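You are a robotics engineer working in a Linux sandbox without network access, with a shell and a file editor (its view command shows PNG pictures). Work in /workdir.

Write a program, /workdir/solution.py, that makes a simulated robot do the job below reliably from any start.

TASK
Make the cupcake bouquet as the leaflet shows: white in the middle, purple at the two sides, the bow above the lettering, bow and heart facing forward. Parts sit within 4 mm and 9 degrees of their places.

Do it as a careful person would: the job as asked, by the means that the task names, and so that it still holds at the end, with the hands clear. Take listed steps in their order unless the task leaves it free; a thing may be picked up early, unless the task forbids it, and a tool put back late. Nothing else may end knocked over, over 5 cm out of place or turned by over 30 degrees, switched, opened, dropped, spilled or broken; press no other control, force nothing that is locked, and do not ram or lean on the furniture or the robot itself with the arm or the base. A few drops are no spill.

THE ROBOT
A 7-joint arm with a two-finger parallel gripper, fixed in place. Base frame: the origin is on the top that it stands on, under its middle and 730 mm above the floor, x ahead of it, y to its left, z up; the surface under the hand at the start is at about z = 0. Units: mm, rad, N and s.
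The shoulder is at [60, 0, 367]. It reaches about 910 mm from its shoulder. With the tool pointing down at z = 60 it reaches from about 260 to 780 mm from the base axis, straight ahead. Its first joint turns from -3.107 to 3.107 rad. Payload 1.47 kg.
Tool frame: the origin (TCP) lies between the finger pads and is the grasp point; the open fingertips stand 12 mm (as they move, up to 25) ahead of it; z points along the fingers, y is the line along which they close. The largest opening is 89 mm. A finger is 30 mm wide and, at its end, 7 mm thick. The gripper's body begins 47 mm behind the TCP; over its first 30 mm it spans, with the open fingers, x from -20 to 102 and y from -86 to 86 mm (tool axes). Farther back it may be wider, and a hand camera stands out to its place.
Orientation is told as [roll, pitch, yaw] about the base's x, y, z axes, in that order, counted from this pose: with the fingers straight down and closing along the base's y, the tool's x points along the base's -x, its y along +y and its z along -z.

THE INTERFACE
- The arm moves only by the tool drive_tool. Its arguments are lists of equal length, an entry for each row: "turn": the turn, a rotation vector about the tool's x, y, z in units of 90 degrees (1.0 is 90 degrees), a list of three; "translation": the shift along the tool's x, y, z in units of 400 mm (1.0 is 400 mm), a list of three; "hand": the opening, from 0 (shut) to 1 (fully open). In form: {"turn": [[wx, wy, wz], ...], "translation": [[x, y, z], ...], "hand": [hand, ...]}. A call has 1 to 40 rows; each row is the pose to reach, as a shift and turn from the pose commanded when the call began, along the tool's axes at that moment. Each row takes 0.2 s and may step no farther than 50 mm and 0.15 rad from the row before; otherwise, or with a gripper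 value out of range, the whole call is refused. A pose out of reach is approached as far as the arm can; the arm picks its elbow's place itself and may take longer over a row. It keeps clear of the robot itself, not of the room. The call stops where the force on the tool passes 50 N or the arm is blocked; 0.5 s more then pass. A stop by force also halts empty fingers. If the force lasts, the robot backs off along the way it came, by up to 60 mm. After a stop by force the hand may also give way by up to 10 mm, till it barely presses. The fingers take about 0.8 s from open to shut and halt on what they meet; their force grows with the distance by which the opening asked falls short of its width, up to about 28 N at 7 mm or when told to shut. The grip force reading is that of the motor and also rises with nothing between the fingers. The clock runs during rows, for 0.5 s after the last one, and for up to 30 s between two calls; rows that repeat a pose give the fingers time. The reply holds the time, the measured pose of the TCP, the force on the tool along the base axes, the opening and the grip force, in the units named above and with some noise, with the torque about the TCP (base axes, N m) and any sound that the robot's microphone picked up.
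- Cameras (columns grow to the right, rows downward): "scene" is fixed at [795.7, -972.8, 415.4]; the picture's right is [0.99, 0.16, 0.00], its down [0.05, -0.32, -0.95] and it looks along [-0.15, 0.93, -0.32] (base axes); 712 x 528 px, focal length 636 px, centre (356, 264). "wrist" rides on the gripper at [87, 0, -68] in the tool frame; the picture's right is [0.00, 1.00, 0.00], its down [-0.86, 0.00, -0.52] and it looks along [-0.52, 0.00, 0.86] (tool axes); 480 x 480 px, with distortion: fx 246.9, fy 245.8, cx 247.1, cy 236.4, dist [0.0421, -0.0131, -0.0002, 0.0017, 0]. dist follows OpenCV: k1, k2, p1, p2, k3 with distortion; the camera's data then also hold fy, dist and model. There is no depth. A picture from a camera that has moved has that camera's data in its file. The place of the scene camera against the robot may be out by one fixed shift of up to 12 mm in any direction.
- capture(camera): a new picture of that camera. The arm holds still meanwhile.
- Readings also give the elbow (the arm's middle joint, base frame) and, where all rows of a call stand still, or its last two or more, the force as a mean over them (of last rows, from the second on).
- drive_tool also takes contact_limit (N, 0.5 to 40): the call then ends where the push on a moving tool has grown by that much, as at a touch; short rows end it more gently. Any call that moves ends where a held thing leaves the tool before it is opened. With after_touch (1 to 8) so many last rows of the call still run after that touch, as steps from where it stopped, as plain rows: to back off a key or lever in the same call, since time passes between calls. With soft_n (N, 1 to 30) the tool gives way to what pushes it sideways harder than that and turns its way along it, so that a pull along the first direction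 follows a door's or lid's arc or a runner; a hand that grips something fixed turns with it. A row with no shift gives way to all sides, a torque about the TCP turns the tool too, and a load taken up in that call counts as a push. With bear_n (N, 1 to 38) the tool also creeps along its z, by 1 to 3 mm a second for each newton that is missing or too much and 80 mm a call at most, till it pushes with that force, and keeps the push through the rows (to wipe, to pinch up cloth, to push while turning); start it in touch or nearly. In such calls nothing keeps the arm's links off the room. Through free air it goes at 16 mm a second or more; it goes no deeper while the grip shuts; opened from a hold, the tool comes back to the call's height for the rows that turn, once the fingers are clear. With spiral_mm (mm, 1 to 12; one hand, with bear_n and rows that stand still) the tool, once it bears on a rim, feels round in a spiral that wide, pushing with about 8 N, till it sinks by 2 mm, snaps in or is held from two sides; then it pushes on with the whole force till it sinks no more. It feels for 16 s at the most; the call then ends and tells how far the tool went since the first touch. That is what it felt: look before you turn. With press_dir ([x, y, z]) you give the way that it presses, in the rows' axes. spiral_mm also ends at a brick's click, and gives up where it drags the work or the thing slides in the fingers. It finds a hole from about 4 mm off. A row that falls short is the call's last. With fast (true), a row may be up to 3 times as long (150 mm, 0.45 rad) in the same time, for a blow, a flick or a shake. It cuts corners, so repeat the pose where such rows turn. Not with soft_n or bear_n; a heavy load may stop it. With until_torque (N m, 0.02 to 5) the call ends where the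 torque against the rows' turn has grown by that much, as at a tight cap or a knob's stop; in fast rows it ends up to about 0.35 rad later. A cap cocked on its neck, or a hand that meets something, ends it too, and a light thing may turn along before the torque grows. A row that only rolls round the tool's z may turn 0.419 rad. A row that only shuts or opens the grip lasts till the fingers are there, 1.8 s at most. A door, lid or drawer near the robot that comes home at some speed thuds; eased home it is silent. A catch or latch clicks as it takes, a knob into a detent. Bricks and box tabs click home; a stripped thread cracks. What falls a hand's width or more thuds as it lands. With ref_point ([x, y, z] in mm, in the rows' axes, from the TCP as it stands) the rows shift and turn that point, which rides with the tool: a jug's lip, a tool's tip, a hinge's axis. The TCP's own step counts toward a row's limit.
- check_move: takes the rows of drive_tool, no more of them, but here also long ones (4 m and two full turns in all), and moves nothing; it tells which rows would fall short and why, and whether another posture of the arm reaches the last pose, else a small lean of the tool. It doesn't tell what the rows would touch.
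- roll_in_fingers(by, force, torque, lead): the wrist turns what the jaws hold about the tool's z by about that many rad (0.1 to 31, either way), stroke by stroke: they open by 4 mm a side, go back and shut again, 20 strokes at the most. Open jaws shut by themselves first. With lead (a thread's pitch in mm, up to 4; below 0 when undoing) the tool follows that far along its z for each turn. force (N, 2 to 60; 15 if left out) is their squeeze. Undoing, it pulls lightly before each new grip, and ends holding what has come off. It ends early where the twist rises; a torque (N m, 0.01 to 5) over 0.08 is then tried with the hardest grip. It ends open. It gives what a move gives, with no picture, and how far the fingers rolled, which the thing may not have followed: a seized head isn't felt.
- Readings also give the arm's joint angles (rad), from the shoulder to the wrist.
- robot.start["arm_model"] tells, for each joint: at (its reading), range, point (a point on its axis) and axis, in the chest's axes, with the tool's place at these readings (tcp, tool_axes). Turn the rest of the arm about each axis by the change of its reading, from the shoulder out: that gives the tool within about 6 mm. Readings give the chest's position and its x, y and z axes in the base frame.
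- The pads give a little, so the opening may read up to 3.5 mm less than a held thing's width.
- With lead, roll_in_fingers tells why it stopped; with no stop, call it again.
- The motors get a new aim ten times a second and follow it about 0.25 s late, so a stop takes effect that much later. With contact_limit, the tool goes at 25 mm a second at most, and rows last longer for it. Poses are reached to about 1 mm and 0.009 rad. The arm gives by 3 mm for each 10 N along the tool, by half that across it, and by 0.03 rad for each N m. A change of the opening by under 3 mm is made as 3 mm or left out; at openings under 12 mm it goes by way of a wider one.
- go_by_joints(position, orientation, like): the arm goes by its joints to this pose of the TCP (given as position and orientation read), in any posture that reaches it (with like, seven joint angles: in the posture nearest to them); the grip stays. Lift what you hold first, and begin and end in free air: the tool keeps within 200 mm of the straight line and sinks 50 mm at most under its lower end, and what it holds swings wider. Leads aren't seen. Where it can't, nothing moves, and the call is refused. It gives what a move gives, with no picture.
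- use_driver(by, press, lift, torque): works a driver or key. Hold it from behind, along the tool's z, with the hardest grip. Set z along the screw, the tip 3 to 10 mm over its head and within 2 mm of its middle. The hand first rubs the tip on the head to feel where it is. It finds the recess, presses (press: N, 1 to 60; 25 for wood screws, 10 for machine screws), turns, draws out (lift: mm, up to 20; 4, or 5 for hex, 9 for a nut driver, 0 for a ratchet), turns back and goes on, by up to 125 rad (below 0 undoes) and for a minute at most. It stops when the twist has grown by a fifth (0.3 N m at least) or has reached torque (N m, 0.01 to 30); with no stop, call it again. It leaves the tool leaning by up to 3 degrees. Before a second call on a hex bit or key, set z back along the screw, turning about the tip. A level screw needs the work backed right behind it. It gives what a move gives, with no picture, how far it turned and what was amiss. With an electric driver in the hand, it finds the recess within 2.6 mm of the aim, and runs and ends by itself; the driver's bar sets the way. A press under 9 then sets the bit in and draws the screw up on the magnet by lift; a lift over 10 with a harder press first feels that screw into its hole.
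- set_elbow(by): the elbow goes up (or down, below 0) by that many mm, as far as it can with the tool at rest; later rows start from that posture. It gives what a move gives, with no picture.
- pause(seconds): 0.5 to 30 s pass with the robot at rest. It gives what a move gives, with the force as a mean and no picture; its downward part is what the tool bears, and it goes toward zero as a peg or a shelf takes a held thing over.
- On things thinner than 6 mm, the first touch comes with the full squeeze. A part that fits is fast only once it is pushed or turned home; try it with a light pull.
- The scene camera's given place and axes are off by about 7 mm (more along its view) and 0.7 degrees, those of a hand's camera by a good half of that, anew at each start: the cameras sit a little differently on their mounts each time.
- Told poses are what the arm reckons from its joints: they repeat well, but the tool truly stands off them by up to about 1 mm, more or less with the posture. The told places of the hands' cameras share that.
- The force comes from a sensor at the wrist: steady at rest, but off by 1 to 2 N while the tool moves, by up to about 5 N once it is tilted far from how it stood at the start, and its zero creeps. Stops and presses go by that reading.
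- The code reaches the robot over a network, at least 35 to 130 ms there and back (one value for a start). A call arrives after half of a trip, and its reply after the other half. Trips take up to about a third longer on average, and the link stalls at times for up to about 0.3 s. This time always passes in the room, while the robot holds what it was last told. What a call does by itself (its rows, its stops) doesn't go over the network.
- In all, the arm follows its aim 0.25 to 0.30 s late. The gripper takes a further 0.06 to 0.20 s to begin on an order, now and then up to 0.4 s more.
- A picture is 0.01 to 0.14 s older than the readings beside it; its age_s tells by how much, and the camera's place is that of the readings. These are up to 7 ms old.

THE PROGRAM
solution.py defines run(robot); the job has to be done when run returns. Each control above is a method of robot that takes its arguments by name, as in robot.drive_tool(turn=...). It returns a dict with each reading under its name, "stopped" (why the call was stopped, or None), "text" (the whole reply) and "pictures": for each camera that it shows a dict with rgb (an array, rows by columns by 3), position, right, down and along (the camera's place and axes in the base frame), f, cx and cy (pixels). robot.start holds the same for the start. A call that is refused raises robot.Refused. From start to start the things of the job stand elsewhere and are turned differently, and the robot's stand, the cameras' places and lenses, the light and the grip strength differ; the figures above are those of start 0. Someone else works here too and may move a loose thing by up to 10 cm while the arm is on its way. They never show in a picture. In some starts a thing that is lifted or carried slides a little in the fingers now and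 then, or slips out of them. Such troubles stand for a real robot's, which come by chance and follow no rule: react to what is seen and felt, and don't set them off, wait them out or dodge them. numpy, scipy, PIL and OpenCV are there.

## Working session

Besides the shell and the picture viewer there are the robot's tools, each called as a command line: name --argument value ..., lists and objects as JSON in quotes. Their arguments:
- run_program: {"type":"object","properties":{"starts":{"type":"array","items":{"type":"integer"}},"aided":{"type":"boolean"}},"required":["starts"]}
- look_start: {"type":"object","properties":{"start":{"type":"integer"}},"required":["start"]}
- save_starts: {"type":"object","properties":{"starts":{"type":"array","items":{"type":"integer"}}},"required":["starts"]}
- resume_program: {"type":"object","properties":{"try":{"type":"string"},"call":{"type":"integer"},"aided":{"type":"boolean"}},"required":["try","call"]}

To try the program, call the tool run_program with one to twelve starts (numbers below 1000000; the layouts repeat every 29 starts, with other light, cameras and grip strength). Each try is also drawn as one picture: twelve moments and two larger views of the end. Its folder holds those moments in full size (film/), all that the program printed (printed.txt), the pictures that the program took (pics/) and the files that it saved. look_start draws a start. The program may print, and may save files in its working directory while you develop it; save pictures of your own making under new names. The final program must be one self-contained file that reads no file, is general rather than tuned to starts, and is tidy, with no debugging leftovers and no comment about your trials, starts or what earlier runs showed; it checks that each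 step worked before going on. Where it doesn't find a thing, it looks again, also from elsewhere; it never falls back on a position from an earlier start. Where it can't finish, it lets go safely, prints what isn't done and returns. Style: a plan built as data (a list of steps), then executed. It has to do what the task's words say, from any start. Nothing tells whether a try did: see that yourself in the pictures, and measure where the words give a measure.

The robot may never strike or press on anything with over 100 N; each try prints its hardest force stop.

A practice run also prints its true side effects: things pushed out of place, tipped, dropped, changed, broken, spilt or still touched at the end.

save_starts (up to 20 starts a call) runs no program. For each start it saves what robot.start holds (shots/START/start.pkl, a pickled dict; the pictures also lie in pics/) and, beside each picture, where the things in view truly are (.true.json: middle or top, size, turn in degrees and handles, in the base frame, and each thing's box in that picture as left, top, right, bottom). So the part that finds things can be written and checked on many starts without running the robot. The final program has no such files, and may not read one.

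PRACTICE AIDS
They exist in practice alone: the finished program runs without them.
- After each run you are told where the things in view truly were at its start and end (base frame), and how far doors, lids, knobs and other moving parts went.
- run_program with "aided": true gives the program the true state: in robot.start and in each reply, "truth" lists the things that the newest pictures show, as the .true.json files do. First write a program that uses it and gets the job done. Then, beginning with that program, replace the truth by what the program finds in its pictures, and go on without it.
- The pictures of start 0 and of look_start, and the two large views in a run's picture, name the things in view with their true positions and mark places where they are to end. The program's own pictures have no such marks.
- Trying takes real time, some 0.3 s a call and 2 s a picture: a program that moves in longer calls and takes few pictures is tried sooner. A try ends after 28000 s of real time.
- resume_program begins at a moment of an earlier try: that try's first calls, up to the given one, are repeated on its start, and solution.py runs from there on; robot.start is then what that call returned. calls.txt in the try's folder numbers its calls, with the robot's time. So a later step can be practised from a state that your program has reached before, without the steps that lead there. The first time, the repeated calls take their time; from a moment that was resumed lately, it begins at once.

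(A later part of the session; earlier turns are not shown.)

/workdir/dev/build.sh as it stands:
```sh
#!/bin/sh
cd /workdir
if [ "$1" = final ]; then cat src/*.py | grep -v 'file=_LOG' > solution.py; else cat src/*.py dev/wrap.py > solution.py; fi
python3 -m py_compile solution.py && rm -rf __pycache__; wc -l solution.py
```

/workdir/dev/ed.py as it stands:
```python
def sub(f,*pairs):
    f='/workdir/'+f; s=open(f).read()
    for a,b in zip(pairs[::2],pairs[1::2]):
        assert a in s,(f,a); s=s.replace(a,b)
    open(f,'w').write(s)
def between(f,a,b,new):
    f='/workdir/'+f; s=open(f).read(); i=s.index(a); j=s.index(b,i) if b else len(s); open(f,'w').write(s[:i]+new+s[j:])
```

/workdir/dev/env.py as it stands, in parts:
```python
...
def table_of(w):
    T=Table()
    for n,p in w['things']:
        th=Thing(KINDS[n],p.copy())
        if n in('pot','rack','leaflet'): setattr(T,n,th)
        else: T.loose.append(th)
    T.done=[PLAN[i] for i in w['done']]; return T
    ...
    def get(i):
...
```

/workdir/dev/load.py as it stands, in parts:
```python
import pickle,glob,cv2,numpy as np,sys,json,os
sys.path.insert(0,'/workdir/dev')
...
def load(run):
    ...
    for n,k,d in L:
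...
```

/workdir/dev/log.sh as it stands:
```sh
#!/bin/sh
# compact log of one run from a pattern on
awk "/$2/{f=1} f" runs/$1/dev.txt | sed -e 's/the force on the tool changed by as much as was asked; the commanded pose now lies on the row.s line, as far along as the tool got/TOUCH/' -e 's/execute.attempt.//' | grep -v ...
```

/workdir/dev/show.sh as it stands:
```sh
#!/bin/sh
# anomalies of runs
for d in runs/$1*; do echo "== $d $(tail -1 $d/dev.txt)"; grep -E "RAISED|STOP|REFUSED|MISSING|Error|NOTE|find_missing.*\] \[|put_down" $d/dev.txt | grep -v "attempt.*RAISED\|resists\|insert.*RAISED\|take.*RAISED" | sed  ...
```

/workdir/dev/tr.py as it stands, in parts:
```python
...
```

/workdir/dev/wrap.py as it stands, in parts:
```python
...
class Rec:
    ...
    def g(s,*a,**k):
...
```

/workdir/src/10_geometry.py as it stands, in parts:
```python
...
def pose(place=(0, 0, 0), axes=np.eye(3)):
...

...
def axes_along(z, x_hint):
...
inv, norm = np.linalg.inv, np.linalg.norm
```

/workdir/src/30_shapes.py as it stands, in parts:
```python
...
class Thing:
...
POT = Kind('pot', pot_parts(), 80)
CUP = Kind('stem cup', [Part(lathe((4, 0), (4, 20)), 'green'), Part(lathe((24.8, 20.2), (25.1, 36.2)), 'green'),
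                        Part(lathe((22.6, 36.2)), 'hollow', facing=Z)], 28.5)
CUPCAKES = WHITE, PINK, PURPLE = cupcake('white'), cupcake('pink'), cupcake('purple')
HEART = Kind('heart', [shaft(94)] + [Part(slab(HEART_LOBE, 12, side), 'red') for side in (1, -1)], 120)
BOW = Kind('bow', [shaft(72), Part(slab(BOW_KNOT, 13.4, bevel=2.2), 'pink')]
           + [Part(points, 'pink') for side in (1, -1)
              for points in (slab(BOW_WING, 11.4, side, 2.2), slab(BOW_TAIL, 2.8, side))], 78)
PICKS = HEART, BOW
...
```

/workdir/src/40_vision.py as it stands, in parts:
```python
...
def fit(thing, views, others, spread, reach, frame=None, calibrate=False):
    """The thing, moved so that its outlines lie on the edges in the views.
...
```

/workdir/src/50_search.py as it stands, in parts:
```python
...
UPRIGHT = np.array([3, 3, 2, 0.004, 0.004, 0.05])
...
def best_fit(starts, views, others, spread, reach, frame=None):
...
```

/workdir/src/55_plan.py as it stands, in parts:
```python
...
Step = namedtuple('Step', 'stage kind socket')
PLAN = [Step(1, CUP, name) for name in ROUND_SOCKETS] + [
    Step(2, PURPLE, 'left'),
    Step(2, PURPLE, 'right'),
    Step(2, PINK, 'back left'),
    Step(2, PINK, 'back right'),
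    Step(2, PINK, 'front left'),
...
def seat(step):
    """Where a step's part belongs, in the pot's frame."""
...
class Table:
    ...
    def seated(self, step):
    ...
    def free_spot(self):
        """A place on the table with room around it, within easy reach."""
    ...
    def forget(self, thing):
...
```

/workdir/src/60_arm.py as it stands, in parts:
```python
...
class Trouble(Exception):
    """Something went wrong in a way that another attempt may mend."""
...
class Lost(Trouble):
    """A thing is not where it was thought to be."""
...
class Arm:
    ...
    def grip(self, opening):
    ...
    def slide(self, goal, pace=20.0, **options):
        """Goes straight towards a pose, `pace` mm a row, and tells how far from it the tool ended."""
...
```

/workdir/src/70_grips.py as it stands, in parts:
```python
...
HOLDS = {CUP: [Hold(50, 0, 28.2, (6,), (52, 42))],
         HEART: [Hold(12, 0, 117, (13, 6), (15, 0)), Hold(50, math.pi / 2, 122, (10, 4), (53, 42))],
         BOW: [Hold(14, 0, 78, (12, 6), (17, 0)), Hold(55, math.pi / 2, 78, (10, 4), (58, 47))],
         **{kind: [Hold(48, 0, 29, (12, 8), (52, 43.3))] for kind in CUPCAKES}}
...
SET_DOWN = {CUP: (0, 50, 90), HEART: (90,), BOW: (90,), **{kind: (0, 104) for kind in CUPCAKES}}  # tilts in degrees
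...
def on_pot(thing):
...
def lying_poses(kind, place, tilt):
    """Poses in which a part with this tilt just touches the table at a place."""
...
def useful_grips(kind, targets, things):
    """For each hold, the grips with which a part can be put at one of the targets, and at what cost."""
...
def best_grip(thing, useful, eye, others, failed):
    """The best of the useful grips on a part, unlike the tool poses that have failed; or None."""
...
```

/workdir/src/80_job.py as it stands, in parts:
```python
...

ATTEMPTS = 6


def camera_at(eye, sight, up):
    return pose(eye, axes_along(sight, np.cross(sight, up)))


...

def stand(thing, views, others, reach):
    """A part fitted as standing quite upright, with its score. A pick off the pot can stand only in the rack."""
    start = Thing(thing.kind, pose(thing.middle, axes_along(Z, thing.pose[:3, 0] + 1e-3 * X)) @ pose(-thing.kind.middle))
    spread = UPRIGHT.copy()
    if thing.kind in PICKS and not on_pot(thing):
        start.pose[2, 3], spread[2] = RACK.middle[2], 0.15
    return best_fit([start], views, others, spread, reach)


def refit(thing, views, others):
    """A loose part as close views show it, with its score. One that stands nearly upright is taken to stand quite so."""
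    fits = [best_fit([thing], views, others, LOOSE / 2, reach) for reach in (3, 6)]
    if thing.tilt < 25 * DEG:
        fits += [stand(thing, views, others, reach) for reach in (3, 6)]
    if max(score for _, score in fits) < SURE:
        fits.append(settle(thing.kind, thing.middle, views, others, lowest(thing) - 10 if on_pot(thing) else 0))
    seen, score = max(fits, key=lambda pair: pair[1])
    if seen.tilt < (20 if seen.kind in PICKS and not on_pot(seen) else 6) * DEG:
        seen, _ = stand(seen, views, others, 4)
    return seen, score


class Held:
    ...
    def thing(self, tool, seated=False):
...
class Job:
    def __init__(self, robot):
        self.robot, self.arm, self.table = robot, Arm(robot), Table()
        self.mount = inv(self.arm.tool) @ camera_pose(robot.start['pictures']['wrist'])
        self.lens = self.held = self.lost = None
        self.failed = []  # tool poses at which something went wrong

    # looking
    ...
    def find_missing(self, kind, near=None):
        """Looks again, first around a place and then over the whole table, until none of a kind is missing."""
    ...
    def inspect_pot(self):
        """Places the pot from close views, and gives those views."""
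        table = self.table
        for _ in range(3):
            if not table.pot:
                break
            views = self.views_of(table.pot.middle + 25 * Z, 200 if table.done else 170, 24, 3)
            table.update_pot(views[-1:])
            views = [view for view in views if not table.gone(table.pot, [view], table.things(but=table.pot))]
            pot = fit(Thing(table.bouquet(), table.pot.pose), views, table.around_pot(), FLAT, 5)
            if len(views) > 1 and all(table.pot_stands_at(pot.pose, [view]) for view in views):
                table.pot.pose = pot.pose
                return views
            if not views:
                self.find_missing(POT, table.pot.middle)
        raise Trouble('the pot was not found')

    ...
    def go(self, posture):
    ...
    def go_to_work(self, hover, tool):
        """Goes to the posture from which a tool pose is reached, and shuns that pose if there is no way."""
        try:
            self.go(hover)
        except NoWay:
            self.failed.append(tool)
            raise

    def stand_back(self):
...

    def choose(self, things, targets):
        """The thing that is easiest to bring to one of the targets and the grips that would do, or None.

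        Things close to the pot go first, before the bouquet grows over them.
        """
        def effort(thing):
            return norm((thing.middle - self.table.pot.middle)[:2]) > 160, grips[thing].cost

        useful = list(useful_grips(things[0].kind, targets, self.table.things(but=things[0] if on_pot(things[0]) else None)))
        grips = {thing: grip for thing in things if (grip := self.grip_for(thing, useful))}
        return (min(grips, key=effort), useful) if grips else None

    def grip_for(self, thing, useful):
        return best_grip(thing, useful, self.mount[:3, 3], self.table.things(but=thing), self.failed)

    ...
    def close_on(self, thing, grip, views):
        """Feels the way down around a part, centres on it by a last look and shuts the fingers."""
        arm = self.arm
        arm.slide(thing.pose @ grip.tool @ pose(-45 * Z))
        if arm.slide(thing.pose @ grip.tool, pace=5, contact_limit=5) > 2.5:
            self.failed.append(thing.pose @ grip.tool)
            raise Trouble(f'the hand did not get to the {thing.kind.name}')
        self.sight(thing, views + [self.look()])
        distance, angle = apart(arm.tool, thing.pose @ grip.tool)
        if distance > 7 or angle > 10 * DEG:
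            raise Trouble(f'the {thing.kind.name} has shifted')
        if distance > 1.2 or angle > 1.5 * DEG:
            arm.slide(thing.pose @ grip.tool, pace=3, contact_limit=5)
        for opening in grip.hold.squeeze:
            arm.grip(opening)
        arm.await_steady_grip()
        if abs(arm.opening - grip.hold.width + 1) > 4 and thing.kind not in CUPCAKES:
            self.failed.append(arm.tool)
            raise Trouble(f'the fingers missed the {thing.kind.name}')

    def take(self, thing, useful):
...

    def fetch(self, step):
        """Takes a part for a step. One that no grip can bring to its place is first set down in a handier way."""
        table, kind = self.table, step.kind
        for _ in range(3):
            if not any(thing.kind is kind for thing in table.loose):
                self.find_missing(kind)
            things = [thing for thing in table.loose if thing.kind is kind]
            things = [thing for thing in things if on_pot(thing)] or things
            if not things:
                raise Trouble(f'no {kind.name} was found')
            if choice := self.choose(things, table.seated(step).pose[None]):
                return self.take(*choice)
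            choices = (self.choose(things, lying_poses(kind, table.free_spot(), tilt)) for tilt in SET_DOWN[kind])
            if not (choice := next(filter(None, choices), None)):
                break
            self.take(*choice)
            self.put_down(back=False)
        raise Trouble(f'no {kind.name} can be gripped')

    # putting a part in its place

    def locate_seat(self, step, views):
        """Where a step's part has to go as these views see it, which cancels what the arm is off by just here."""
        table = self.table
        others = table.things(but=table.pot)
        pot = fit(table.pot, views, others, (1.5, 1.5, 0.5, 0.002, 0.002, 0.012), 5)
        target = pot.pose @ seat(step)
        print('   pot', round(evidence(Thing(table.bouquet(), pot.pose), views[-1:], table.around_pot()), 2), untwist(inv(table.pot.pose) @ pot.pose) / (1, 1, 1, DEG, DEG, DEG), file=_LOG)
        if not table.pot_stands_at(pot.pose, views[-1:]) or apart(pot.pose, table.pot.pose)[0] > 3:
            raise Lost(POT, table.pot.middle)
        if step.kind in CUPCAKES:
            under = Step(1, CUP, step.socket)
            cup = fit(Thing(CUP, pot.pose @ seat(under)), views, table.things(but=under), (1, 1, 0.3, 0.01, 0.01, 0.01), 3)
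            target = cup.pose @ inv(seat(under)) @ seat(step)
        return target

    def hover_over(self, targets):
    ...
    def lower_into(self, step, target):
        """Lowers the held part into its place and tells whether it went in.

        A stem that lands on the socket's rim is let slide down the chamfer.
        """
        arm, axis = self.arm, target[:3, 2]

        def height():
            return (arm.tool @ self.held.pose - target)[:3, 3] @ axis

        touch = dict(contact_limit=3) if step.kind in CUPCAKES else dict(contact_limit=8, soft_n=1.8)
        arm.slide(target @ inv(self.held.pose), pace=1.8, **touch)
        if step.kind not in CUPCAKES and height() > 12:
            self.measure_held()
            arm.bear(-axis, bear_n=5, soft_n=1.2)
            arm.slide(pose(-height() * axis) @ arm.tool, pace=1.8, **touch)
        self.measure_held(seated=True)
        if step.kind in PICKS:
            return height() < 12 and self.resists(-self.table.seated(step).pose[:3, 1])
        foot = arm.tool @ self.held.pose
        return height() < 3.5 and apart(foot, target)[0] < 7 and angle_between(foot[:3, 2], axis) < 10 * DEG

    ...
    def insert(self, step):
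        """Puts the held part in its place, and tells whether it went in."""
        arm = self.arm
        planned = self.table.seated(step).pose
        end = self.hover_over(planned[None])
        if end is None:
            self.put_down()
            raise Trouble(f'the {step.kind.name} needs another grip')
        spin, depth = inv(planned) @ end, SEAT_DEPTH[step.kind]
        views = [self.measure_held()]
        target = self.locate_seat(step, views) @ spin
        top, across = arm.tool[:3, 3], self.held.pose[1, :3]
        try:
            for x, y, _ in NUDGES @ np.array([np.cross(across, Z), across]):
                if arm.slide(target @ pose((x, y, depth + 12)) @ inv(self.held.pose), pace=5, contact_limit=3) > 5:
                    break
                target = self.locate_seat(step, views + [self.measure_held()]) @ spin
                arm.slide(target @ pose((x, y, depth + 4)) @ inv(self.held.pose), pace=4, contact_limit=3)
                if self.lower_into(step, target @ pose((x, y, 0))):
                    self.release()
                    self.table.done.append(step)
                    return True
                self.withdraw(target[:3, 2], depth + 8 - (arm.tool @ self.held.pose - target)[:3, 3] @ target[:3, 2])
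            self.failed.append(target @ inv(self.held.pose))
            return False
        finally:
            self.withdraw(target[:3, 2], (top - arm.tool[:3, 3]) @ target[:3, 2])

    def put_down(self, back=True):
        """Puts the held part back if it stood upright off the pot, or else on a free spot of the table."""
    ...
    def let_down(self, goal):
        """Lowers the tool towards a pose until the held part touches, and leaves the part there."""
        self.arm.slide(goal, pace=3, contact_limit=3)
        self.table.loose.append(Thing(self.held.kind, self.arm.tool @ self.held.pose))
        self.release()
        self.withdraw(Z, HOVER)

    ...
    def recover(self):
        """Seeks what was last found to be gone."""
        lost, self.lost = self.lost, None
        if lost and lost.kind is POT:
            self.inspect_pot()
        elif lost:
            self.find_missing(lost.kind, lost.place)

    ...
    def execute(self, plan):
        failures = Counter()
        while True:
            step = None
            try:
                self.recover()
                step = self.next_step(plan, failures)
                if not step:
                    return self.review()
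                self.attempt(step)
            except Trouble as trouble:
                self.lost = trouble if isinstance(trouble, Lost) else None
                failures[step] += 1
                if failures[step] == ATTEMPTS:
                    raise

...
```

```bash
cd /workdir && python3 - <<'E'
import sys; sys.path.insert(0,'dev')
from ed import *
f='src/80_job.py'
between(f,'def stand(','def refit(','''def stand(thing, views, others, reach):
    """A part fitted as standing quite upright, with its score."""
    axes = axes_along(Z, thing.pose[:3, 0] + 1e-3 * X)
    start, spread = Thing(thing.kind, pose(thing.middle - thing.kind.middle, axes)), UPRIGHT.copy()
    if not on_pot(thing):
        low, high = FLOORS[thing.kind]
        start.pose[2, 3], spread[2] = np.clip(start.pose[2, 3], low, high), 0.15 + (high - low) / 6
    return best_fit([start], views, others, spread, reach)


''')
sub('src/50_search.py','''
LOOSE =''','''FLOORS = {CUP: (0, 10), HEART: (8, 8), BOW: (8, 8), **{kind: (0, 4) for kind in CUPCAKES}}  # on table, tray or rack

LOOSE =''')
sub(f,'''        self.failed = []  # tool poses at which something went wrong
''','''        self.work, self.failed = self.arm.tool, []  # tool poses: the latest aim, and those that led to trouble
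        self.pot_stayed = False  # it seemed to have moved during this step, but close views denied that
''',
'''        """Goes to the posture from which a tool pose is reached, and shuns that pose if there is no way."""
        try:
            self.go(hover)
        except NoWay:
            self.failed.append(tool)
            raise
''','''        """Goes to the posture from which a tool pose is reached."""
        self.work = tool
        self.go(hover)
''',
'''            self.failed.append(thing.pose @ grip.tool)
''','',
'''            self.failed.append(arm.tool)
''','',
'''            self.failed.append(target @ inv(self.held.pose))
''','',
'''                self.lost = trouble if isinstance(trouble, Lost) else None
''','''                self.lost = trouble if isinstance(trouble, Lost) else None
                self.failed.append(self.work)
''',
'''        target = pot.pose @ seat(step)
''','',
'''            raise Lost(POT, table.pot.middle)
        if step.kind in CUPCAKES:
            under = Step(1, CUP, step.socket)
            cup = fit(Thing(CUP, pot.pose @ seat(under)), views, table.things(but=under), (1, 1, 0.3, 0.01, 0.01, 0.01), 3)
            target = cup.pose @ inv(seat(under)) @ seat(step)
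        return target
''','''            if not self.pot_stayed:
                raise Lost(POT, table.pot.middle)
            pot = table.pot
        if step.kind not in CUPCAKES:
            return pot.pose @ seat(step)
        under = Step(1, CUP, step.socket)
        cup = fit(Thing(CUP, pot.pose @ seat(under)), views, table.things(but=under), (1, 1, 0.3, 0.01, 0.01, 0.01), 3)
        return cup.pose @ inv(seat(under)) @ seat(step)
''',
'''        if lost and lost.kind is POT:
            self.inspect_pot()
''','''        self.pot_stayed = False
        if lost and lost.kind is POT:
            self.inspect_pot()
            self.pot_stayed = norm(self.table.pot.middle - lost.place) < 2
''',
'''            self.put_down()
            raise Trouble(f'the {step.kind.name} needs''','''            self.put_down(back=step.kind in PICKS)
            raise Trouble(f'the {step.kind.name} needs''',
'''        touch = dict(contact_limit=3) if step.kind in CUPCAKES else dict(contact_limit=8, soft_n=1.8)
''','',"**touch)","**TOUCH[step.kind])",
"self.arm.slide(goal, pace=3, contact_limit=3)\n        self.table.loose","self.arm.slide(goal, pace=2, **TOUCH[self.held.kind])\n        self.table.loose",
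'''ATTEMPTS = 6
''','''ATTEMPTS = 6
REGRIP = 6  # the cost of setting a part down and taking it again
TOUCH = {kind: dict(contact_limit=3) if kind in CUPCAKES else dict(contact_limit=8, soft_n=1.8) for kind in HOLDS}

Choice = namedtuple('Choice', 'cost thing useful')
''')
between(f,'    def choose(','    def grip_for(','''    def choose(self, things, targets):
        """The thing that is easiest to bring to one of the targets, with the grips that would do; or None.

        Things close to the pot go first, before the bouquet grows over them.
        """
        def effort(choice):
            return choice.cost - 20 * (norm((choice.thing.middle - self.table.pot.middle)[:2]) < 160)

        obstacles = self.table.things(but=things[0] if on_pot(things[0]) else None)
        useful = list(useful_grips(things[0].kind, targets, obstacles))
        choices = [Choice(grip.cost, thing, useful) for thing in things if (grip := self.grip_for(thing, useful))]
        return min(choices, key=effort, default=None)

''')
between(f,'    def fetch(','    # putting a part','''    def fetch(self, step):
        """Takes a part for a step. One that is hard to bring to its place is first set down in a handier way."""
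        table, kind = self.table, step.kind
        for _ in range(3):
            if not any(thing.kind is kind for thing in table.loose):
                self.find_missing(kind)
            things = [thing for thing in table.loose if thing.kind is kind]
            things = [thing for thing in things if on_pot(thing)] or things
            if not things:
                raise Trouble(f'no {kind.name} was found')
            direct, aside = self.choose(things, table.seated(step).pose[None]), None
            for tilt in SET_DOWN[kind] if not direct or direct.cost > 4 + self.regrip else ():
                aside = aside or self.choose(things, lying_poses(kind, table.free_spot(), tilt))
            if direct and (not aside or direct.cost < aside.cost + self.regrip):
                return self.take(direct.thing, direct.useful)
            if not aside:
                break
            self.take(aside.thing, aside.useful)
            self.put_down(back=False)
        raise Trouble(f'no {kind.name} can be gripped')

'''.replace("for _ in range(3):","for regrip in (np.inf if kind in PICKS else REGRIP, np.inf, np.inf):").replace("self.regrip","regrip"))
E
cat > dev/w1.py <<'E'
from env import *
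W=pickle.load(open('v/worlds.pkl','rb'))
for run in sorted(glob.glob('runs/0[3-9][0-9]*')):
    if int(run[5:8])<34: continue
    L=pickle.load(open(run+'/log.pkl','rb')); w=[d['world'] for n,k,d in L if isinstance(d,dict) and d.get('world') and 'execute' in d['tag']]
    if w: W[int(run.split('start')[1])%29]=w[0]
pickle.dump(W,open('v/worlds.pkl','wb')); print(sorted(W))
E
python3 dev/w1.py; cat > dev/w6.py <<'E'
from env import *
from multiprocessing import Pool
W=pickle.load(open('v/worlds.pkl','rb')); eye=np.array([87,0,-68.])
def work(s):
    out=[]
    for order in (PLAN[7:14],PLAN[13:14]+PLAN[7:13]):
        T=table_of(W[s]); T.done=PLAN[:7]; T.loose=[t for t in T.loose if t.kind is not CUP]; c={}
        for step in order:
            U=list(useful_grips(step.kind,T.seated(step).pose[None],T.things()))
            G=[p for t in T.loose if t.kind is step.kind and (p:=(best_grip(t,U,eye,T.things(but=t),[]),t))[0]]
            if G: g,t=min(G,key=lambda p:p[0].cost); T.forget(t)
            c[step]=round(g.cost) if G else 99; T.done=T.done+[step]
        out.append([c[s] for s in PLAN[7:14]])
    return s,out
with Pool(2) as p:
    for r in p.map(work,sorted(W)): print(*r)
E
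time python3 dev/w6.py
```

```text
[0, 1, 2, 3, 4, 8, 9, 10, 11, 12, 13, 14, 16, 18, 20, 25, 28]
0 [[5, 4, 4, 4, 6, 99, 4], [5, 4, 4, 4, 6, 99, 5]]
1 [[6, 5, 5, 6, 10, 11, 7], [6, 5, 5, 6, 10, 10, 8]]
2 [[6, 7, 6, 6, 7, 7, 7], [6, 7, 6, 6, 6, 7, 8]]
3 [[5, 6, 6, 8, 9, 11, 8], [5, 6, 6, 6, 9, 10, 9]]
4 [[6, 9, 5, 6, 8, 12, 12], [6, 9, 5, 6, 8, 12, 14]]
8 [[5, 8, 10, 6, 7, 13, 11], [5, 8, 10, 6, 7, 11, 12]]
9 [[6, 6, 7, 6, 7, 8, 7], [6, 6, 7, 6, 6, 6, 7]]
10 [[5, 6, 5, 6, 7, 8, 6], [5, 6, 5, 6, 7, 8, 7]]
11 [[4, 8, 6, 5, 6, 11, 7], [4, 8, 6, 5, 6, 10, 8]]
12 [[6, 5, 8, 5, 7, 8, 7], [6, 5, 8, 5, 7, 7, 9]]
13 [[6, 6, 5, 6, 6, 7, 6], [6, 6, 5, 6, 6, 6, 7]]
14 [[5, 6, 5, 6, 7, 12, 7], [5, 6, 5, 6, 7, 11, 8]]
16 [[6, 7, 7, 6, 7, 9, 8], [6, 7, 7, 6, 7, 9, 10]]
18 [[6, 6, 5, 6, 8, 10, 7], [6, 6, 5, 6, 8, 9, 7]]
20 [[5, 5, 6, 4, 5, 7, 6], [5, 5, 6, 4, 5, 6, 6]]
25 [[4, 5, 4, 4, 6, 10, 4], [4, 5, 4, 4, 6, 10, 5]]
28 [[6, 5, 6, 6, 10, 14, 12], [6, 5, 6, 6, 10, 12, 13]]
real	1m12.113s
user	2m9.082s
sys	0m8.068s
```

```bash
cd /workdir && dev/build.sh && python3 -m pyflakes solution.py 2>/dev/null | head
```

```text
1875 solution.py
```

run_program --starts '[15,17,19,21,22,23]' --aided true

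```text
start 15: the program ran to its end; ended at 671 s after 467 calls; force stops 0; side effects: none; picture: runs/036_start15/film.png
truly, at the start (base frame, mm): bouquet pot middle [389.0, -32.0, 59.0], turned -131.0 degrees; green stem cup middle [617.0, 412.0, 27.0], turned -50.0 degrees; green stem cup middle [513.0, 279.0, 29.0], turned -126.0 degrees; green stem cup middle [573.0, 235.0, 29.0], turned -126.0 degrees; green stem cup middle [472.0, 223.0, 29.0], turned -126.0 degrees; green stem cup middle [430.0, 167.0, 29.0], turned -126.0 degrees; green stem cup middle [539.0, 116.0, 16.0], turned -122.0 degrees; green stem cup middle [686.0, 94.0, 19.0], turned -3.0 degrees; white rose cupcake middle [135.0, -175.0, 28.0], turned 147.0 degrees; purple rose cupcake middle [260.0, -325.0, 24.0], turned -133.0 degrees; pink rose cupcake middle [174.0, -117.0, 28.0], turned -119.0 degrees; pink rose cupcake middle [59.0, -292.0, 28.0], turned -72.0 degrees; purple rose cupcake middle [276.0, -155.0, 28.0], turned 164.0 degrees; pink rose cupcake middle [97.0, -234.0, 28.0], turned 22.0 degrees; pink rose cupcake middle [197.0, -216.0, 28.0], turned 69.0 degrees; pink bow pick middle [614.0, 292.0, 55.0], turned -126.0 degrees
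truly, at the end (base frame, mm): bouquet pot middle [389.0, -32.0, 59.0], turned -131.0 degrees; green stem cup middle [370.0, 29.0, 99.0], turned 158.0 degrees; green stem cup middle [435.0, 16.0, 99.0], turned -132.0 degrees; green stem cup middle [326.0, -21.0, 99.0], turned 10.0 degrees; green stem cup middle [456.0, -47.0, 99.0], turned -129.0 degrees; green stem cup middle [347.0, -84.0, 99.0], turned 142.0 degrees; green stem cup middle [391.0, -34.0, 117.0], turned -174.0 degrees; green stem cup middle [412.0, -97.0, 99.0], turned 3.0 degrees; white rose cupcake middle [392.0, -35.0, 145.0], turned 169.0 degrees; purple rose cupcake middle [444.0, 26.0, 124.0], turned -42.0 degrees; pink rose cupcake middle [313.0, -18.0, 124.0], turned -60.0 degrees; pink rose cupcake middle [469.0, -50.0, 124.0], turned 79.0 degrees; purple rose cupcake middle [339.0, -95.0, 124.0], turned -164.0 degrees; pink rose cupcake middle [366.0, 41.0, 124.0], turned 154.0 degrees; pink rose cupcake middle [417.0, -109.0, 124.0], turned 97.0 degrees; pink bow pick middle [318.0, 30.0, 112.0], turned -131.0 degrees

start 17: the program ran to its end; ended at 664 s after 484 calls; force stops 0; side effects: none; picture: runs/036_start17/film.png
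truly, at the start (base frame, mm): bouquet pot middle [518.0, -143.0, 59.0], turned 140.0 degrees; green stem cup middle [219.0, 14.0, 19.0], turned 156.0 degrees; green stem cup middle [335.0, 154.0, 29.0], turned -56.0 degrees; green stem cup middle [397.0, 195.0, 29.0], turned -56.0 degrees; green stem cup middle [248.0, -105.0, 19.0], turned 165.0 degrees; green stem cup middle [323.0, -233.0, 19.0], turned -121.0 degrees; green stem cup middle [515.0, 76.0, 20.0], turned 102.0 degrees; green stem cup middle [435.0, 137.0, 29.0], turned -56.0 degrees; white rose cupcake middle [600.0, -384.0, 28.0], turned -154.0 degrees; purple rose cupcake middle [697.0, -414.0, 28.0], turned -107.0 degrees; pink rose cupcake middle [569.0, -321.0, 28.0], turned -60.0 degrees; pink rose cupcake middle [714.0, -502.0, 28.0], turned -93.0 degrees; purple rose cupcake middle [636.0, -289.0, 28.0], turned 34.0 degrees; pink rose cupcake middle [631.0, -447.0, 28.0], turned 81.0 degrees; pink rose cupcake middle [709.0, -200.0, 24.0], turned 117.0 degrees; pink bow pick middle [358.0, 253.0, 55.0], turned -56.0 degrees
truly, at the end (base frame, mm): bouquet pot middle [518.0, -143.0, 59.0], turned 140.0 degrees; green stem cup middle [517.0, -145.0, 117.0], turned 149.0 degrees; green stem cup middle [505.0, -211.0, 99.0], turned -129.0 degrees; green stem cup middle [568.0, -187.0, 99.0], turned -156.0 degrees; green stem cup middle [527.0, -80.0, 99.0], turned 171.0 degrees; green stem cup middle [454.0, -168.0, 99.0], turned -143.0 degrees; green stem cup middle [578.0, -122.0, 99.0], turned -180.0 degrees; green stem cup middle [465.0, -103.0, 99.0], turned -36.0 degrees; white rose cupcake middle [518.0, -145.0, 145.0], turned -131.0 degrees; purple rose cupcake middle [454.0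, -94.0, 124.0], turned 10.0 degrees; pink rose cupcake middle [504.0, -225.0, 124.0], turned -80.0 degrees; pink rose cupcake middle [530.0, -66.0, 124.0], turned 63.0 degrees; purple rose cupcake middle [578.0, -196.0, 124.0], turned 81.0 degrees; pink rose cupcake middle [591.0, -117.0, 124.0], turned 130.0 degrees; pink rose cupcake middle [441.0, -173.0, 124.0], turned 53.0 degrees; pink bow pick middle [578.0, -70.0, 112.0], turned 141.0 degrees

start 19: the program ran to its end; ended at 651 s after 461 calls; force stops 0; side effects: none; picture: runs/036_start19/film.png
truly, at the start (base frame, mm): bouquet pot middle [461.0, -60.0, 59.0], turned -141.0 degrees; green stem cup middle [661.0, 315.0, 20.0], turned 35.0 degrees; green stem cup middle [616.0, 218.0, 29.0], turned -135.0 degrees; green stem cup middle [642.0, 132.0, 23.0], turned -16.0 degrees; green stem cup middle [566.0, 169.0, 29.0], turned -135.0 degrees; green stem cup middle [355.0, 183.0, 19.0], turned 33.0 degrees; green stem cup middle [569.0, 67.0, 29.0], turned -135.0 degrees; green stem cup middle [665.0, -23.0, 19.0], turned -61.0 degrees; white rose cupcake middle [219.0, -129.0, 28.0], turned 129.0 degrees; purple rose cupcake middle [197.0, -256.0, 28.0], turned -96.0 degrees; pink rose cupcake middle [273.0, -85.0, 28.0], turned -137.0 degrees; pink rose cupcake middle [110.0, -217.0, 28.0], turned -90.0 degrees; purple rose cupcake middle [346.0, -181.0, 27.0], turned -7.0 degrees; pink rose cupcake middle [164.0, -173.0, 28.0], turned 4.0 degrees; pink rose cupcake middle [320.0, -294.0, 24.0], turned 67.0 degrees; pink bow pick middle [718.0, 216.0, 55.0], turned -135.0 degrees
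truly, at the end (base frame, mm): bouquet pot middle [461.0, -60.0, 59.0], turned -141.0 degrees; green stem cup middle [401.0, -38.0, 99.0], turned 42.0 degrees; green stem cup middle [515.0, -21.0, 99.0], turned -92.0 degrees; green stem cup middle [463.0, -62.0, 117.0], turned -153.0 degrees; green stem cup middle [525.0, -86.0, 99.0], turned -125.0 degrees; green stem cup middle [453.0, 4.0, 99.0], turned 13.0 degrees; green stem cup middle [411.0, -104.0, 99.0], turned -144.0 degrees; green stem cup middle [473.0, -128.0, 99.0], turned -106.0 degrees; white rose cupcake middle [462.0, -62.0, 145.0], turned 170.0 degrees; purple rose cupcake middle [400.0, -112.0, 124.0], turned -41.0 degrees; pink rose cupcake middle [450.0, 17.0, 124.0], turned 180.0 degrees; pink rose cupcake middle [476.0, -141.0, 124.0], turned 4.0 degrees; purple rose cupcake middle [525.0, -12.0, 124.0], turned 109.0 degrees; pink rose cupcake middle [389.0, -33.0, 124.0], turned 71.0 degrees; pink rose cupcake middle [537.0, -91.0, 124.0], turned 107.0 degrees; pink bow pick middle [402.0, 13.0, 112.0], turned 39.0 degrees

start 21: the program ran to its end; ended at 364 s after 272 calls; force stops 0; side effects: none; picture: runs/036_start21/film.png
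truly, at the start (base frame, mm): bouquet pot middle [373.0, -149.0, 59.0], turned -87.0 degrees; green stem cup middle [787.0, -200.0, 27.0], turned 149.0 degrees; green stem cup middle [660.0, -188.0, 20.0], turned 170.0 degrees; green stem cup middle [662.0, -289.0, 29.0], turned 176.0 degrees; green stem cup middle [598.0, -12.0, 19.0], turned 5.0 degrees; green stem cup middle [544.0, -101.0, 19.0], turned -162.0 degrees; green stem cup middle [522.0, -280.0, 29.0], turned 176.0 degrees; green stem cup middle [592.0, -285.0, 29.0], turned 176.0 degrees; white rose cupcake middle [170.0, -186.0, 28.0], turned 90.0 degrees; purple rose cupcake middle [78.0, -310.0, 26.0], turned 39.0 degrees; pink rose cupcake middle [240.0, -186.0, 28.0], turned -176.0 degrees; pink rose cupcake middle [-59.0, -242.0, 24.0], turned 111.0 degrees; purple rose cupcake middle [240.0, -260.0, 28.0], turned -82.0 degrees; pink rose cupcake middle [100.0, -186.0, 28.0], turned -35.0 degrees; pink rose cupcake middle [246.0, -362.0, 24.0], turned -157.0 degrees; pink bow pick middle [732.0, -294.0, 55.0], turned 176.0 degrees
truly, at the end (base frame, mm): bouquet pot middle [373.0, -149.0, 59.0], turned -87.0 degrees; green stem cup middle [320.0, -184.0, 99.0], turned -66.0 degrees; green stem cup middle [376.0, -149.0, 117.0], turned 164.0 degrees; green stem cup middle [318.0, -118.0, 99.0], turned -25.0 degrees; green stem cup middle [379.0, -215.0, 99.0], turned -54.0 degrees; green stem cup middle [373.0, -82.0, 99.0], turned -173.0 degrees; green stem cup middle [432.0, -113.0, 99.0], turned 139.0 degrees; green stem cup middle [435.0, -179.0, 99.0], turned -109.0 degrees; white rose cupcake middle [170.0, -186.0, 28.0], turned 90.0 degrees; purple rose cupcake middle [372.0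, -69.0, 124.0], turned 114.0 degrees; pink rose cupcake middle [241.0, -186.0, 28.0], turned -176.0 degrees; pink rose cupcake middle [-59.0, -242.0, 24.0], turned 111.0 degrees; purple rose cupcake middle [380.0, -229.0, 124.0], turned -36.0 degrees; pink rose cupcake middle [100.0, -186.0, 28.0], turned -35.0 degrees; pink rose cupcake middle [246.0, -362.0, 24.0], turned -157.0 degrees; pink bow pick middle [732.0, -293.0, 55.0], turned 176.0 degrees
Stopped because the arm has no clear way. Not done: pink cupcake (back left), pink cupcake (back right), pink cupcake (front left), pink cupcake (front right), white cupcake (middle), heart (back), bow (front).

start 22: the program ran to its end; ended at 729 s after 514 calls; force stops 0; side effects: none; picture: runs/036_start22/film.png
truly, at the start (base frame, mm): bouquet pot middle [299.0, 33.0, 59.0], turned 49.0 degrees; green stem cup middle [530.0, 322.0, 19.0], turned 125.0 degrees; green stem cup middle [446.0, 275.0, 19.0], turned -161.0 degrees; green stem cup middle [598.0, 166.0, 29.0], turned -135.0 degrees; green stem cup middle [496.0, 169.0, 29.0], turned -135.0 degrees; green stem cup middle [446.0, 119.0, 29.0], turned -135.0 degrees; green stem cup middle [568.0, -128.0, 19.0], turned -24.0 degrees; green stem cup middle [548.0, 117.0, 29.0], turned -135.0 degrees; white rose cupcake middle [150.0, -155.0, 28.0], turned 137.0 degrees; purple rose cupcake middle [271.0, -399.0, 24.0], turned -48.0 degrees; pink rose cupcake middle [198.0, -104.0, 28.0], turned -129.0 degrees; pink rose cupcake middle [54.0, -256.0, 28.0], turned -82.0 degrees; purple rose cupcake middle [394.0, -193.0, 24.0], turned 149.0 degrees; pink rose cupcake middle [102.0, -206.0, 28.0], turned 12.0 degrees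; pink rose cupcake middle [296.0, -297.0, 24.0], turned 53.0 degrees; pink bow pick middle [647.0, 216.0, 55.0], turned -135.0 degrees
truly, at the end (base frame, mm): bouquet pot middle [299.0, 33.0, 59.0], turned 49.0 degrees; green stem cup middle [253.0, -15.0, 99.0], turned 134.0 degrees; green stem cup middle [319.0, -27.0, 99.0], turned 180.0 degrees; green stem cup middle [297.0, 36.0, 117.0], turned -12.0 degrees; green stem cup middle [232.0, 48.0, 99.0], turned -32.0 degrees; green stem cup middle [275.0, 98.0, 99.0], turned -143.0 degrees; green stem cup middle [341.0, 85.0, 99.0], turned 13.0 degrees; green stem cup middle [362.0, 23.0, 99.0], turned -87.0 degrees; white rose cupcake middle [298.0, 36.0, 145.0], turned -161.0 degrees; purple rose cupcake middle [244.0, -25.0, 124.0], turned -24.0 degrees; pink rose cupcake middle [376.0, 20.0, 124.0], turned -43.0 degrees; pink rose cupcake middle [219.0, 50.0, 124.0], turned 8.0 degrees; purple rose cupcake middle [350.0, 95.0, 124.0], turned 170.0 degrees; pink rose cupcake middle [323.0, -40.0, 124.0], turned 107.0 degrees; pink rose cupcake middle [271.0, 111.0, 124.0], turned 115.0 degrees; pink bow pick middle [370.0, -29.0, 112.0], turned -131.0 degrees

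start 23: the program ran to its end; ended at 596 s after 437 calls; force stops 0; side effects: none; picture: runs/036_start23/film.png
truly, at the start (base frame, mm): bouquet pot middle [395.0, 50.0, 59.0], turned 131.0 degrees; green stem cup middle [718.0, 309.0, 27.0], turned 92.0 degrees; green stem cup middle [616.0, 218.0, 29.0], turned -135.0 degrees; green stem cup middle [706.0, -72.0, 19.0], turned 96.0 degrees; green stem cup middle [566.0, 169.0, 29.0], turned -135.0 degrees; green stem cup middle [517.0, 119.0, 29.0], turned -135.0 degrees; green stem cup middle [582.0, -13.0, 19.0], turned -170.0 degrees; green stem cup middle [707.0, 46.0, 19.0], turned 141.0 degrees; white rose cupcake middle [186.0, -133.0, 28.0], turned 132.0 degrees; purple rose cupcake middle [256.0, -347.0, 24.0], turned 15.0 degrees; pink rose cupcake middle [291.0, -99.0, 28.0], turned 23.0 degrees; pink rose cupcake middle [81.0, -289.0, 27.0], turned -29.0 degrees; purple rose cupcake middle [342.0, -163.0, 26.0], turned -21.0 degrees; pink rose cupcake middle [133.0, -179.0, 28.0], turned 7.0 degrees; pink rose cupcake middle [291.0, -264.0, 24.0], turned 56.0 degrees; pink bow pick middle [718.0, 216.0, 55.0], turned -135.0 degrees
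truly, at the end (base frame, mm): bouquet pot middle [395.0, 50.0, 59.0], turned 132.0 degrees; green stem cup middle [393.0, 48.0, 117.0], turned -33.0 degrees; green stem cup middle [371.0, -15.0, 99.0], turned -174.0 degrees; green stem cup middle [437.0, -2.0, 99.0], turned 74.0 degrees; green stem cup middle [327.0, 34.0, 99.0], turned -131.0 degrees; green stem cup middle [349.0, 98.0, 99.0], turned -170.0 degrees; green stem cup middle [413.0, 111.0, 99.0], turned -140.0 degrees; green stem cup middle [458.0, 61.0, 99.0], turned -145.0 degrees; white rose cupcake middle [393.0, 48.0, 145.0], turned -177.0 degrees; purple rose cupcake middle [340.0, 108.0, 124.0], turned 80.0 degrees; pink rose cupcake middle [314.0, 31.0, 124.0], turned 93.0 degrees; pink rose cupcake middle [471.0, 63.0, 124.0], turned 47.0 degrees; purple rose cupcake middle [446.0, -12.0, 124.0], turned 5.0 degrees; pink rose cupcake middle [417.0, 124.0, 124.0], turned 90.0 degrees; pink rose cupcake middle [367.0, -29.0, 124.0], turned 53.0 degrees; pink bow pick middle [465.0, 113.0, 112.0], turned -48.0 degrees
```

```bash
cd /workdir; sed -i 's/take.\*RAISED"/take.*RAISED\\|grip stopped in row 1\\|held 0.3.*\\[ *-\\?0\\."/' dev/show.sh; dev/show.sh 036 150 30
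```

```text
== runs/036_start15 real 1116 cpu 71 calls 468 pics 143
c154 p52 sight [<stem cup [572.5 239.5  37.9] t0.2> [V V]] RAISED Lost('the stem cup is not where it was')
   lift NOTE [20.  0. 42.]
c357 p111 put_down [] -> None (0.2s)
== runs/036_start17 real 1037 cpu 69 calls 485 pics 147
245 STOP insert/put_down/let_down/slide stopped in row 35: TOUCH None [-0.3, 0.5, 0.5]
c247 p79 put_down [] -> None (0.1s)
c299 p94 sight [<pink cupcake [ 707.8 -199.9   27.6] t4.5> [V]] RAISED Lost('the pink cupcake is not where it was')
c299 p94 approach [<pink cupcake [ 707.8 -199.9   27.6] t4.5> [[[48 0 29 [12 8] [52 43.30]] A A]]] RAISED Lost('the pink cupcake is not where it was')
373 STOP insert/put_down/let_down/slide stopped in row 35: TOUCH None [-0.3, 0.3, 0.2]
c375 p115 put_down [] -> None (0.1s)
== runs/036_start19 real 1047 cpu 71 calls 462 pics 145
   MISSING ['purple cupcake']
c62 p24 sight [<stem cup [664.9 -23.3  29. ] t0.1> [V V]] RAISED Lost('the stem cup is not where it was')
   lift NOTE [45.  0. 42.]
421 STOP insert/lower_into/slide stopped in row 15: TOUCH None [0.3, 0.6, 0.9]
== runs/036_start21 real 630 cpu 45 calls 273 pics 86
   lift NOTE [ 0. 45. 42.]
   held 0.57 43.5 2.4 [0.16 0.37 2.78] [-0.05  0.06  0.03] NOTE
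c272 p85 put_down [] -> None (0.1s)
Stopped because the arm has no clear way. Not done: pink cupcake (back left), pink cupcake (back right), pink cupcake (front left), pink cupcake (front right), white cupcake (middle), heart (back), bow (front).
== runs/036_start22 real 1177 cpu 66 calls 515 pics 156
   MISSING ['purple cupcake']
103 STOP insert/lower_into/slide stopped in row 14: TOUCH None [-0.6, -0.4, 0.8]
122 REFUSED insert/hover_over/go_to_work/go/travel/<genexpr>/swing it found no way there; nothing moved [236. -47. 185.] [-0.56 -0.34 -0.04  2.84  0.3
129 STOP insert/lower_into/slide stopped in row 14: TOUCH None [-0.2, -0.4, 0.6]
c218 p69 put_down [] -> None (0.6s)
c308 p99 put_down [] -> None (0.6s)
325 REFUSED insert/hover_over/go_to_work/go/travel/<genexpr>/swing it found no way there; nothing moved [308. 273. 113.] [ 0.95  0.32  0.25  2.49  1.9
c329 p103 locate_seat [pink cupcake@back left [V]] RAISED Lost('the pot is not where it was')
331 REFUSED execute/recover/inspect_pot/views_of/go/travel/<genexpr>/swing it found no way there; nothing moved [438. 374. 286.] [ 0.59  0.02  0.29  2
344 REFUSED insert/hover_over/go_to_work/go/travel/<genexpr>/swing it found no way there; nothing moved [390.  92. 260.] [ 1.06 -0.58 -0.52  2.81  2. 
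   lift NOTE [20.  0. 42.]
== runs/036_start23 real 931 cpu 64 calls 438 pics 138
c284 p92 put_down [] -> None (0.1s)
```

```bash
cd /workdir && tail -22 runs/036_start21/dev.txt | cut -c1-140 | grep -v attempt; echo; dev/log.sh 036_start17 "c22[0-9] " 22 140 | grep -v "attempt\|check"; echo; dev/log.sh 036_start22 "c31[0-9] " 22 200| grep -v "attempt\|check"; python3 dev/tr.py 036_start15 stem 572 239 110 150 156 | cut -c1-200;  python3 dev/tr.py 036_start17 "pink rose" 708 -200 110 296 301 | cut -c1-200; python3 dev/tr.py 036_start19 stem 665 -23 110 58 63 | cut -c1-200
```

```text
c267 p84 insert [pink cupcake@back left] RAISED NoWay('the arm has no clear way')
c267 p84 insert [pink cupcake@back right] RAISED NoWay('the arm has no clear way')
c267 p84 insert [pink cupcake@back right] RAISED NoWay('the arm has no clear way')
c267 p84 insert [pink cupcake@front left] RAISED NoWay('the arm has no clear way')
c267 p84 insert [pink cupcake@front left] RAISED NoWay('the arm has no clear way')
c267 p84 insert [pink cupcake@front right] RAISED NoWay('the arm has no clear way')
c267 p84 insert [pink cupcake@front right] RAISED NoWay('the arm has no clear way')
c267 p84 insert [pink cupcake@back left] RAISED NoWay('the arm has no clear way')
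c267 p84 insert [pink cupcake@back left] RAISED NoWay('the arm has no clear way')
   held 0.61 44.5 1.8 [0.37 0.14 0.38] [-0.04 -1.41 -0.01] 
c269 p85 measure_held [] -> V (0.0s)
c272 p85 put_down [] -> None (0.1s)
real 630 cpu 45 calls 273 pics 86

c224 p73 insert [purple cupcake@left] -> True (1.8s)
   seat purple cupcake left 1 score 0.73 tilt 5.2 5.2 [0.75 0.26 1.35] 
   grip cost 6.1 w 48 open 64 lean -15 [-0.64  1.08  0.06  1.07  0.05  0.77 -0.63]
c228 p75 sight [<purple cupcake [ 697.9 -413.8   34.4] t7.2> [V]] -> 0.51 (0.3s)
   grip cost 9.8 w 48 open 64 lean -30 [-0.71  1.    0.09  1.26  0.34  0.6  -0.89]
c231 p76 sight [<purple cupcake [ 697.9 -413.8   34.5] t7.9> [V V]] -> 0.58 (0.5s)
c234 p77 sight [<purple cupcake [ 698.  -413.4   32.5] t8.3> [V V V]] -> 0.46 (0.7s)
   held 0.71 43.6 2.0 [-0.31  0.5  -0.32] [  0.02 -15.04  -0.09] 
   held 0.69 43.6 1.3 [-0.   0.1 -0. ] [0.   0.23 0.  ] 
245 STOP insert/put_down/let_down/slide stopped in row 35: TOUCH None [-0.3, 0.5, 0.5]
c247 p79 put_down [] -> None (0.1s)
c247 p79 insert [purple cupcake@right] RAISED Trouble('the purple cupcake needs another grip')
   grip cost 5.6 w 48 open 64 lean 15 [-0.73  0.27 -0.01  2.36  0.02  0.77  0.03]
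c251 p80 sight [<purple cupcake [ 326.8 -225.2   27.4] t0.0> [V]] -> 0.59 (0.3s)
c254 p81 sight [<purple cupcake [ 326.9 -225.5   27.6] t0.1> [V V]] -> 0.61 (0.2s)
   held 0.53 44.8 2.4 [ 0.12 -0.34  0.12] [0.01 1.67 0.01] 
   held 0.42 44.8 1.9 [-0.07 -0.2  -0.07] [0.02 1.18 0.01] 
   pot 0.67 [ 0.17 -0.05 -0.08  0.   -0.01 -0.08]
   held 0.39 44.8 1.8 [ 0.51 -0.24  0.53] [-0.    3.02  0.02] 
   pot 0.72 [ 0.1  -0.14 -0.02  0.01 -0.01  0.01]

c311 p100 sight [<pink cupcake [ 501.2 -169.8   27.2] t0.0> [V]] -> 0.68 (0.1s)
c314 p101 sight [<pink cupcake [ 499.8 -169.    25.7] t0.0> [V V]] -> 0.67 (0.2s)
   held 0.74 44.4 1.8 [-0.19  0.15 -0.19] [ 0.03 -0.36 -0.02] 
325 REFUSED insert/hover_over/go_to_work/go/travel/<genexpr>/swing it found no way there; nothing moved [308. 273. 113.] [ 0.95  0.32  0.25  2.49  1.92 -0.36 -1.94]
   held 0.71 44.4 1.1 [-0.16 -0.03 -0.15] [ 0.04 -2.52 -0.03] 
   pot 0.14 [ 0.18 -0.32  0.04  0.    0.   -0.  ]
c329 p103 locate_seat [pink cupcake@back left [V]] RAISED Lost('the pot is not where it was')
c329 p103 insert [pink cupcake@back left] RAISED Lost('the pot is not where it was')
331 REFUSED execute/recover/inspect_pot/views_of/go/travel/<genexpr>/swing it found no way there; nothing moved [438. 374. 286.] [ 0.59  0.02  0.29  2.36  1.48  0.11 -2.12]
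c341 p106 inspect_pot [] -> [V V V] (0.8s)
344 REFUSED insert/hover_over/go_to_work/go/travel/<genexpr>/swing it found no way there; nothing moved [390.  92. 260.] [ 1.06 -0.58 -0.52  2.81  2.   -0.34 -0.73]
   held 0.75 44.4 1.4 [0.06 0.02 0.07] [ 0.02 -0.86 -0.02] 
   pot 0.3 [-1.33  0.53  0.07 -0.01  0.    0.08]
   held 0.60 44.4 1.8 [0.09 0.02 0.09] [ 0.02 -0.51 -0.01] 
   pot 0.47 [-3.29  0.76  0.15  0.01  0.02  0.01]
   held 0.59 44.4 1.5 [0.27 0.05 0.28] [ 0.04  0.29 -0.02] 
c355 p109 insert [pink cupcake@back left] -> True (1.3s)
   seat pink cupcake back left 1 score 0.72 tilt 2.0 2.2 [ 1.72 -0.35  2.  ] 
   grip cost 5.6 w 48 open 64 lean 15 [-0.88  0.32 -0.    2.31 -0.04  0.74 -0.3 ]
c362 p111 sight [<pink cupcake [ 294.4 -296.2   26.6] t0.1> [V]] -> 0.74 (0.1s)
150 go_by_j o_work/go/travel/<genexpr>/swing 223.2 [585 178 101] 66.4 0.0 [([573, 236, 29], 0)]
151 capture cute/attempt/fetch/take/approach 0    "
152 drive_t ttempt/fetch/take/close_on/slide 225.6 [582 196  82] 66.4 0.1 "
153 drive_t ttempt/fetch/take/close_on/slide 228.1 [574 229  49] 66.4 0.1 "
154 capture cute/attempt/fetch/take/close_on 0    "
155 drive_t execute/attempt/fetch/take/grip 232.2 [575 228  49] 66.4 0.0 "
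156 drive_t ttempt/fetch/take/withdraw/slide 234.1 [584 179  98] 66.4 0.1 "
296 drive_t attempt/fetch/take/approach/grip 406.9 [ 496 -257  208] 63.6 0.0 [([709, -200, 24], 0)]
297 go_by_j o_work/go/travel/<genexpr>/swing 408.1 [ 670 -194  173] 63.6 0.0 "
298 go_by_j o_work/go/travel/<genexpr>/swing 409.2 [ 704 -205  114] 63.6 0.1 [([703, -156, 24], 0)]
299 capture cute/attempt/fetch/take/approach 0    [([702, -147, 24], 0)]
300 go_by_j ews_of/go/travel/<genexpr>/swing 410.7 [ 763 -217  314] 63.6 0.0 [([697, -106, 24], 0)]
301 capture te/recover/find_missing/views_of 0    "
58 go_by_j o_work/go/travel/<genexpr>/swing 102.2 [665 -23 114] 66.0 0.1 [([665, -23, 19], 0)]
59 capture cute/attempt/fetch/take/approach 0    "
60 drive_t ttempt/fetch/take/close_on/slide 103.5 [665 -23  91] 66.0 0.1 [([614, -35, 19], 43)]
61 drive_t ttempt/fetch/take/close_on/slide 106.0 [665 -23  45] 66.0 0.0 [([570, -45, 16], 44)]
62 capture cute/attempt/fetch/take/close_on 0    "
63 drive_t execute/attempt/fetch/take/grip 108.3 [665 -23  45] 66.0 0.0 "
```

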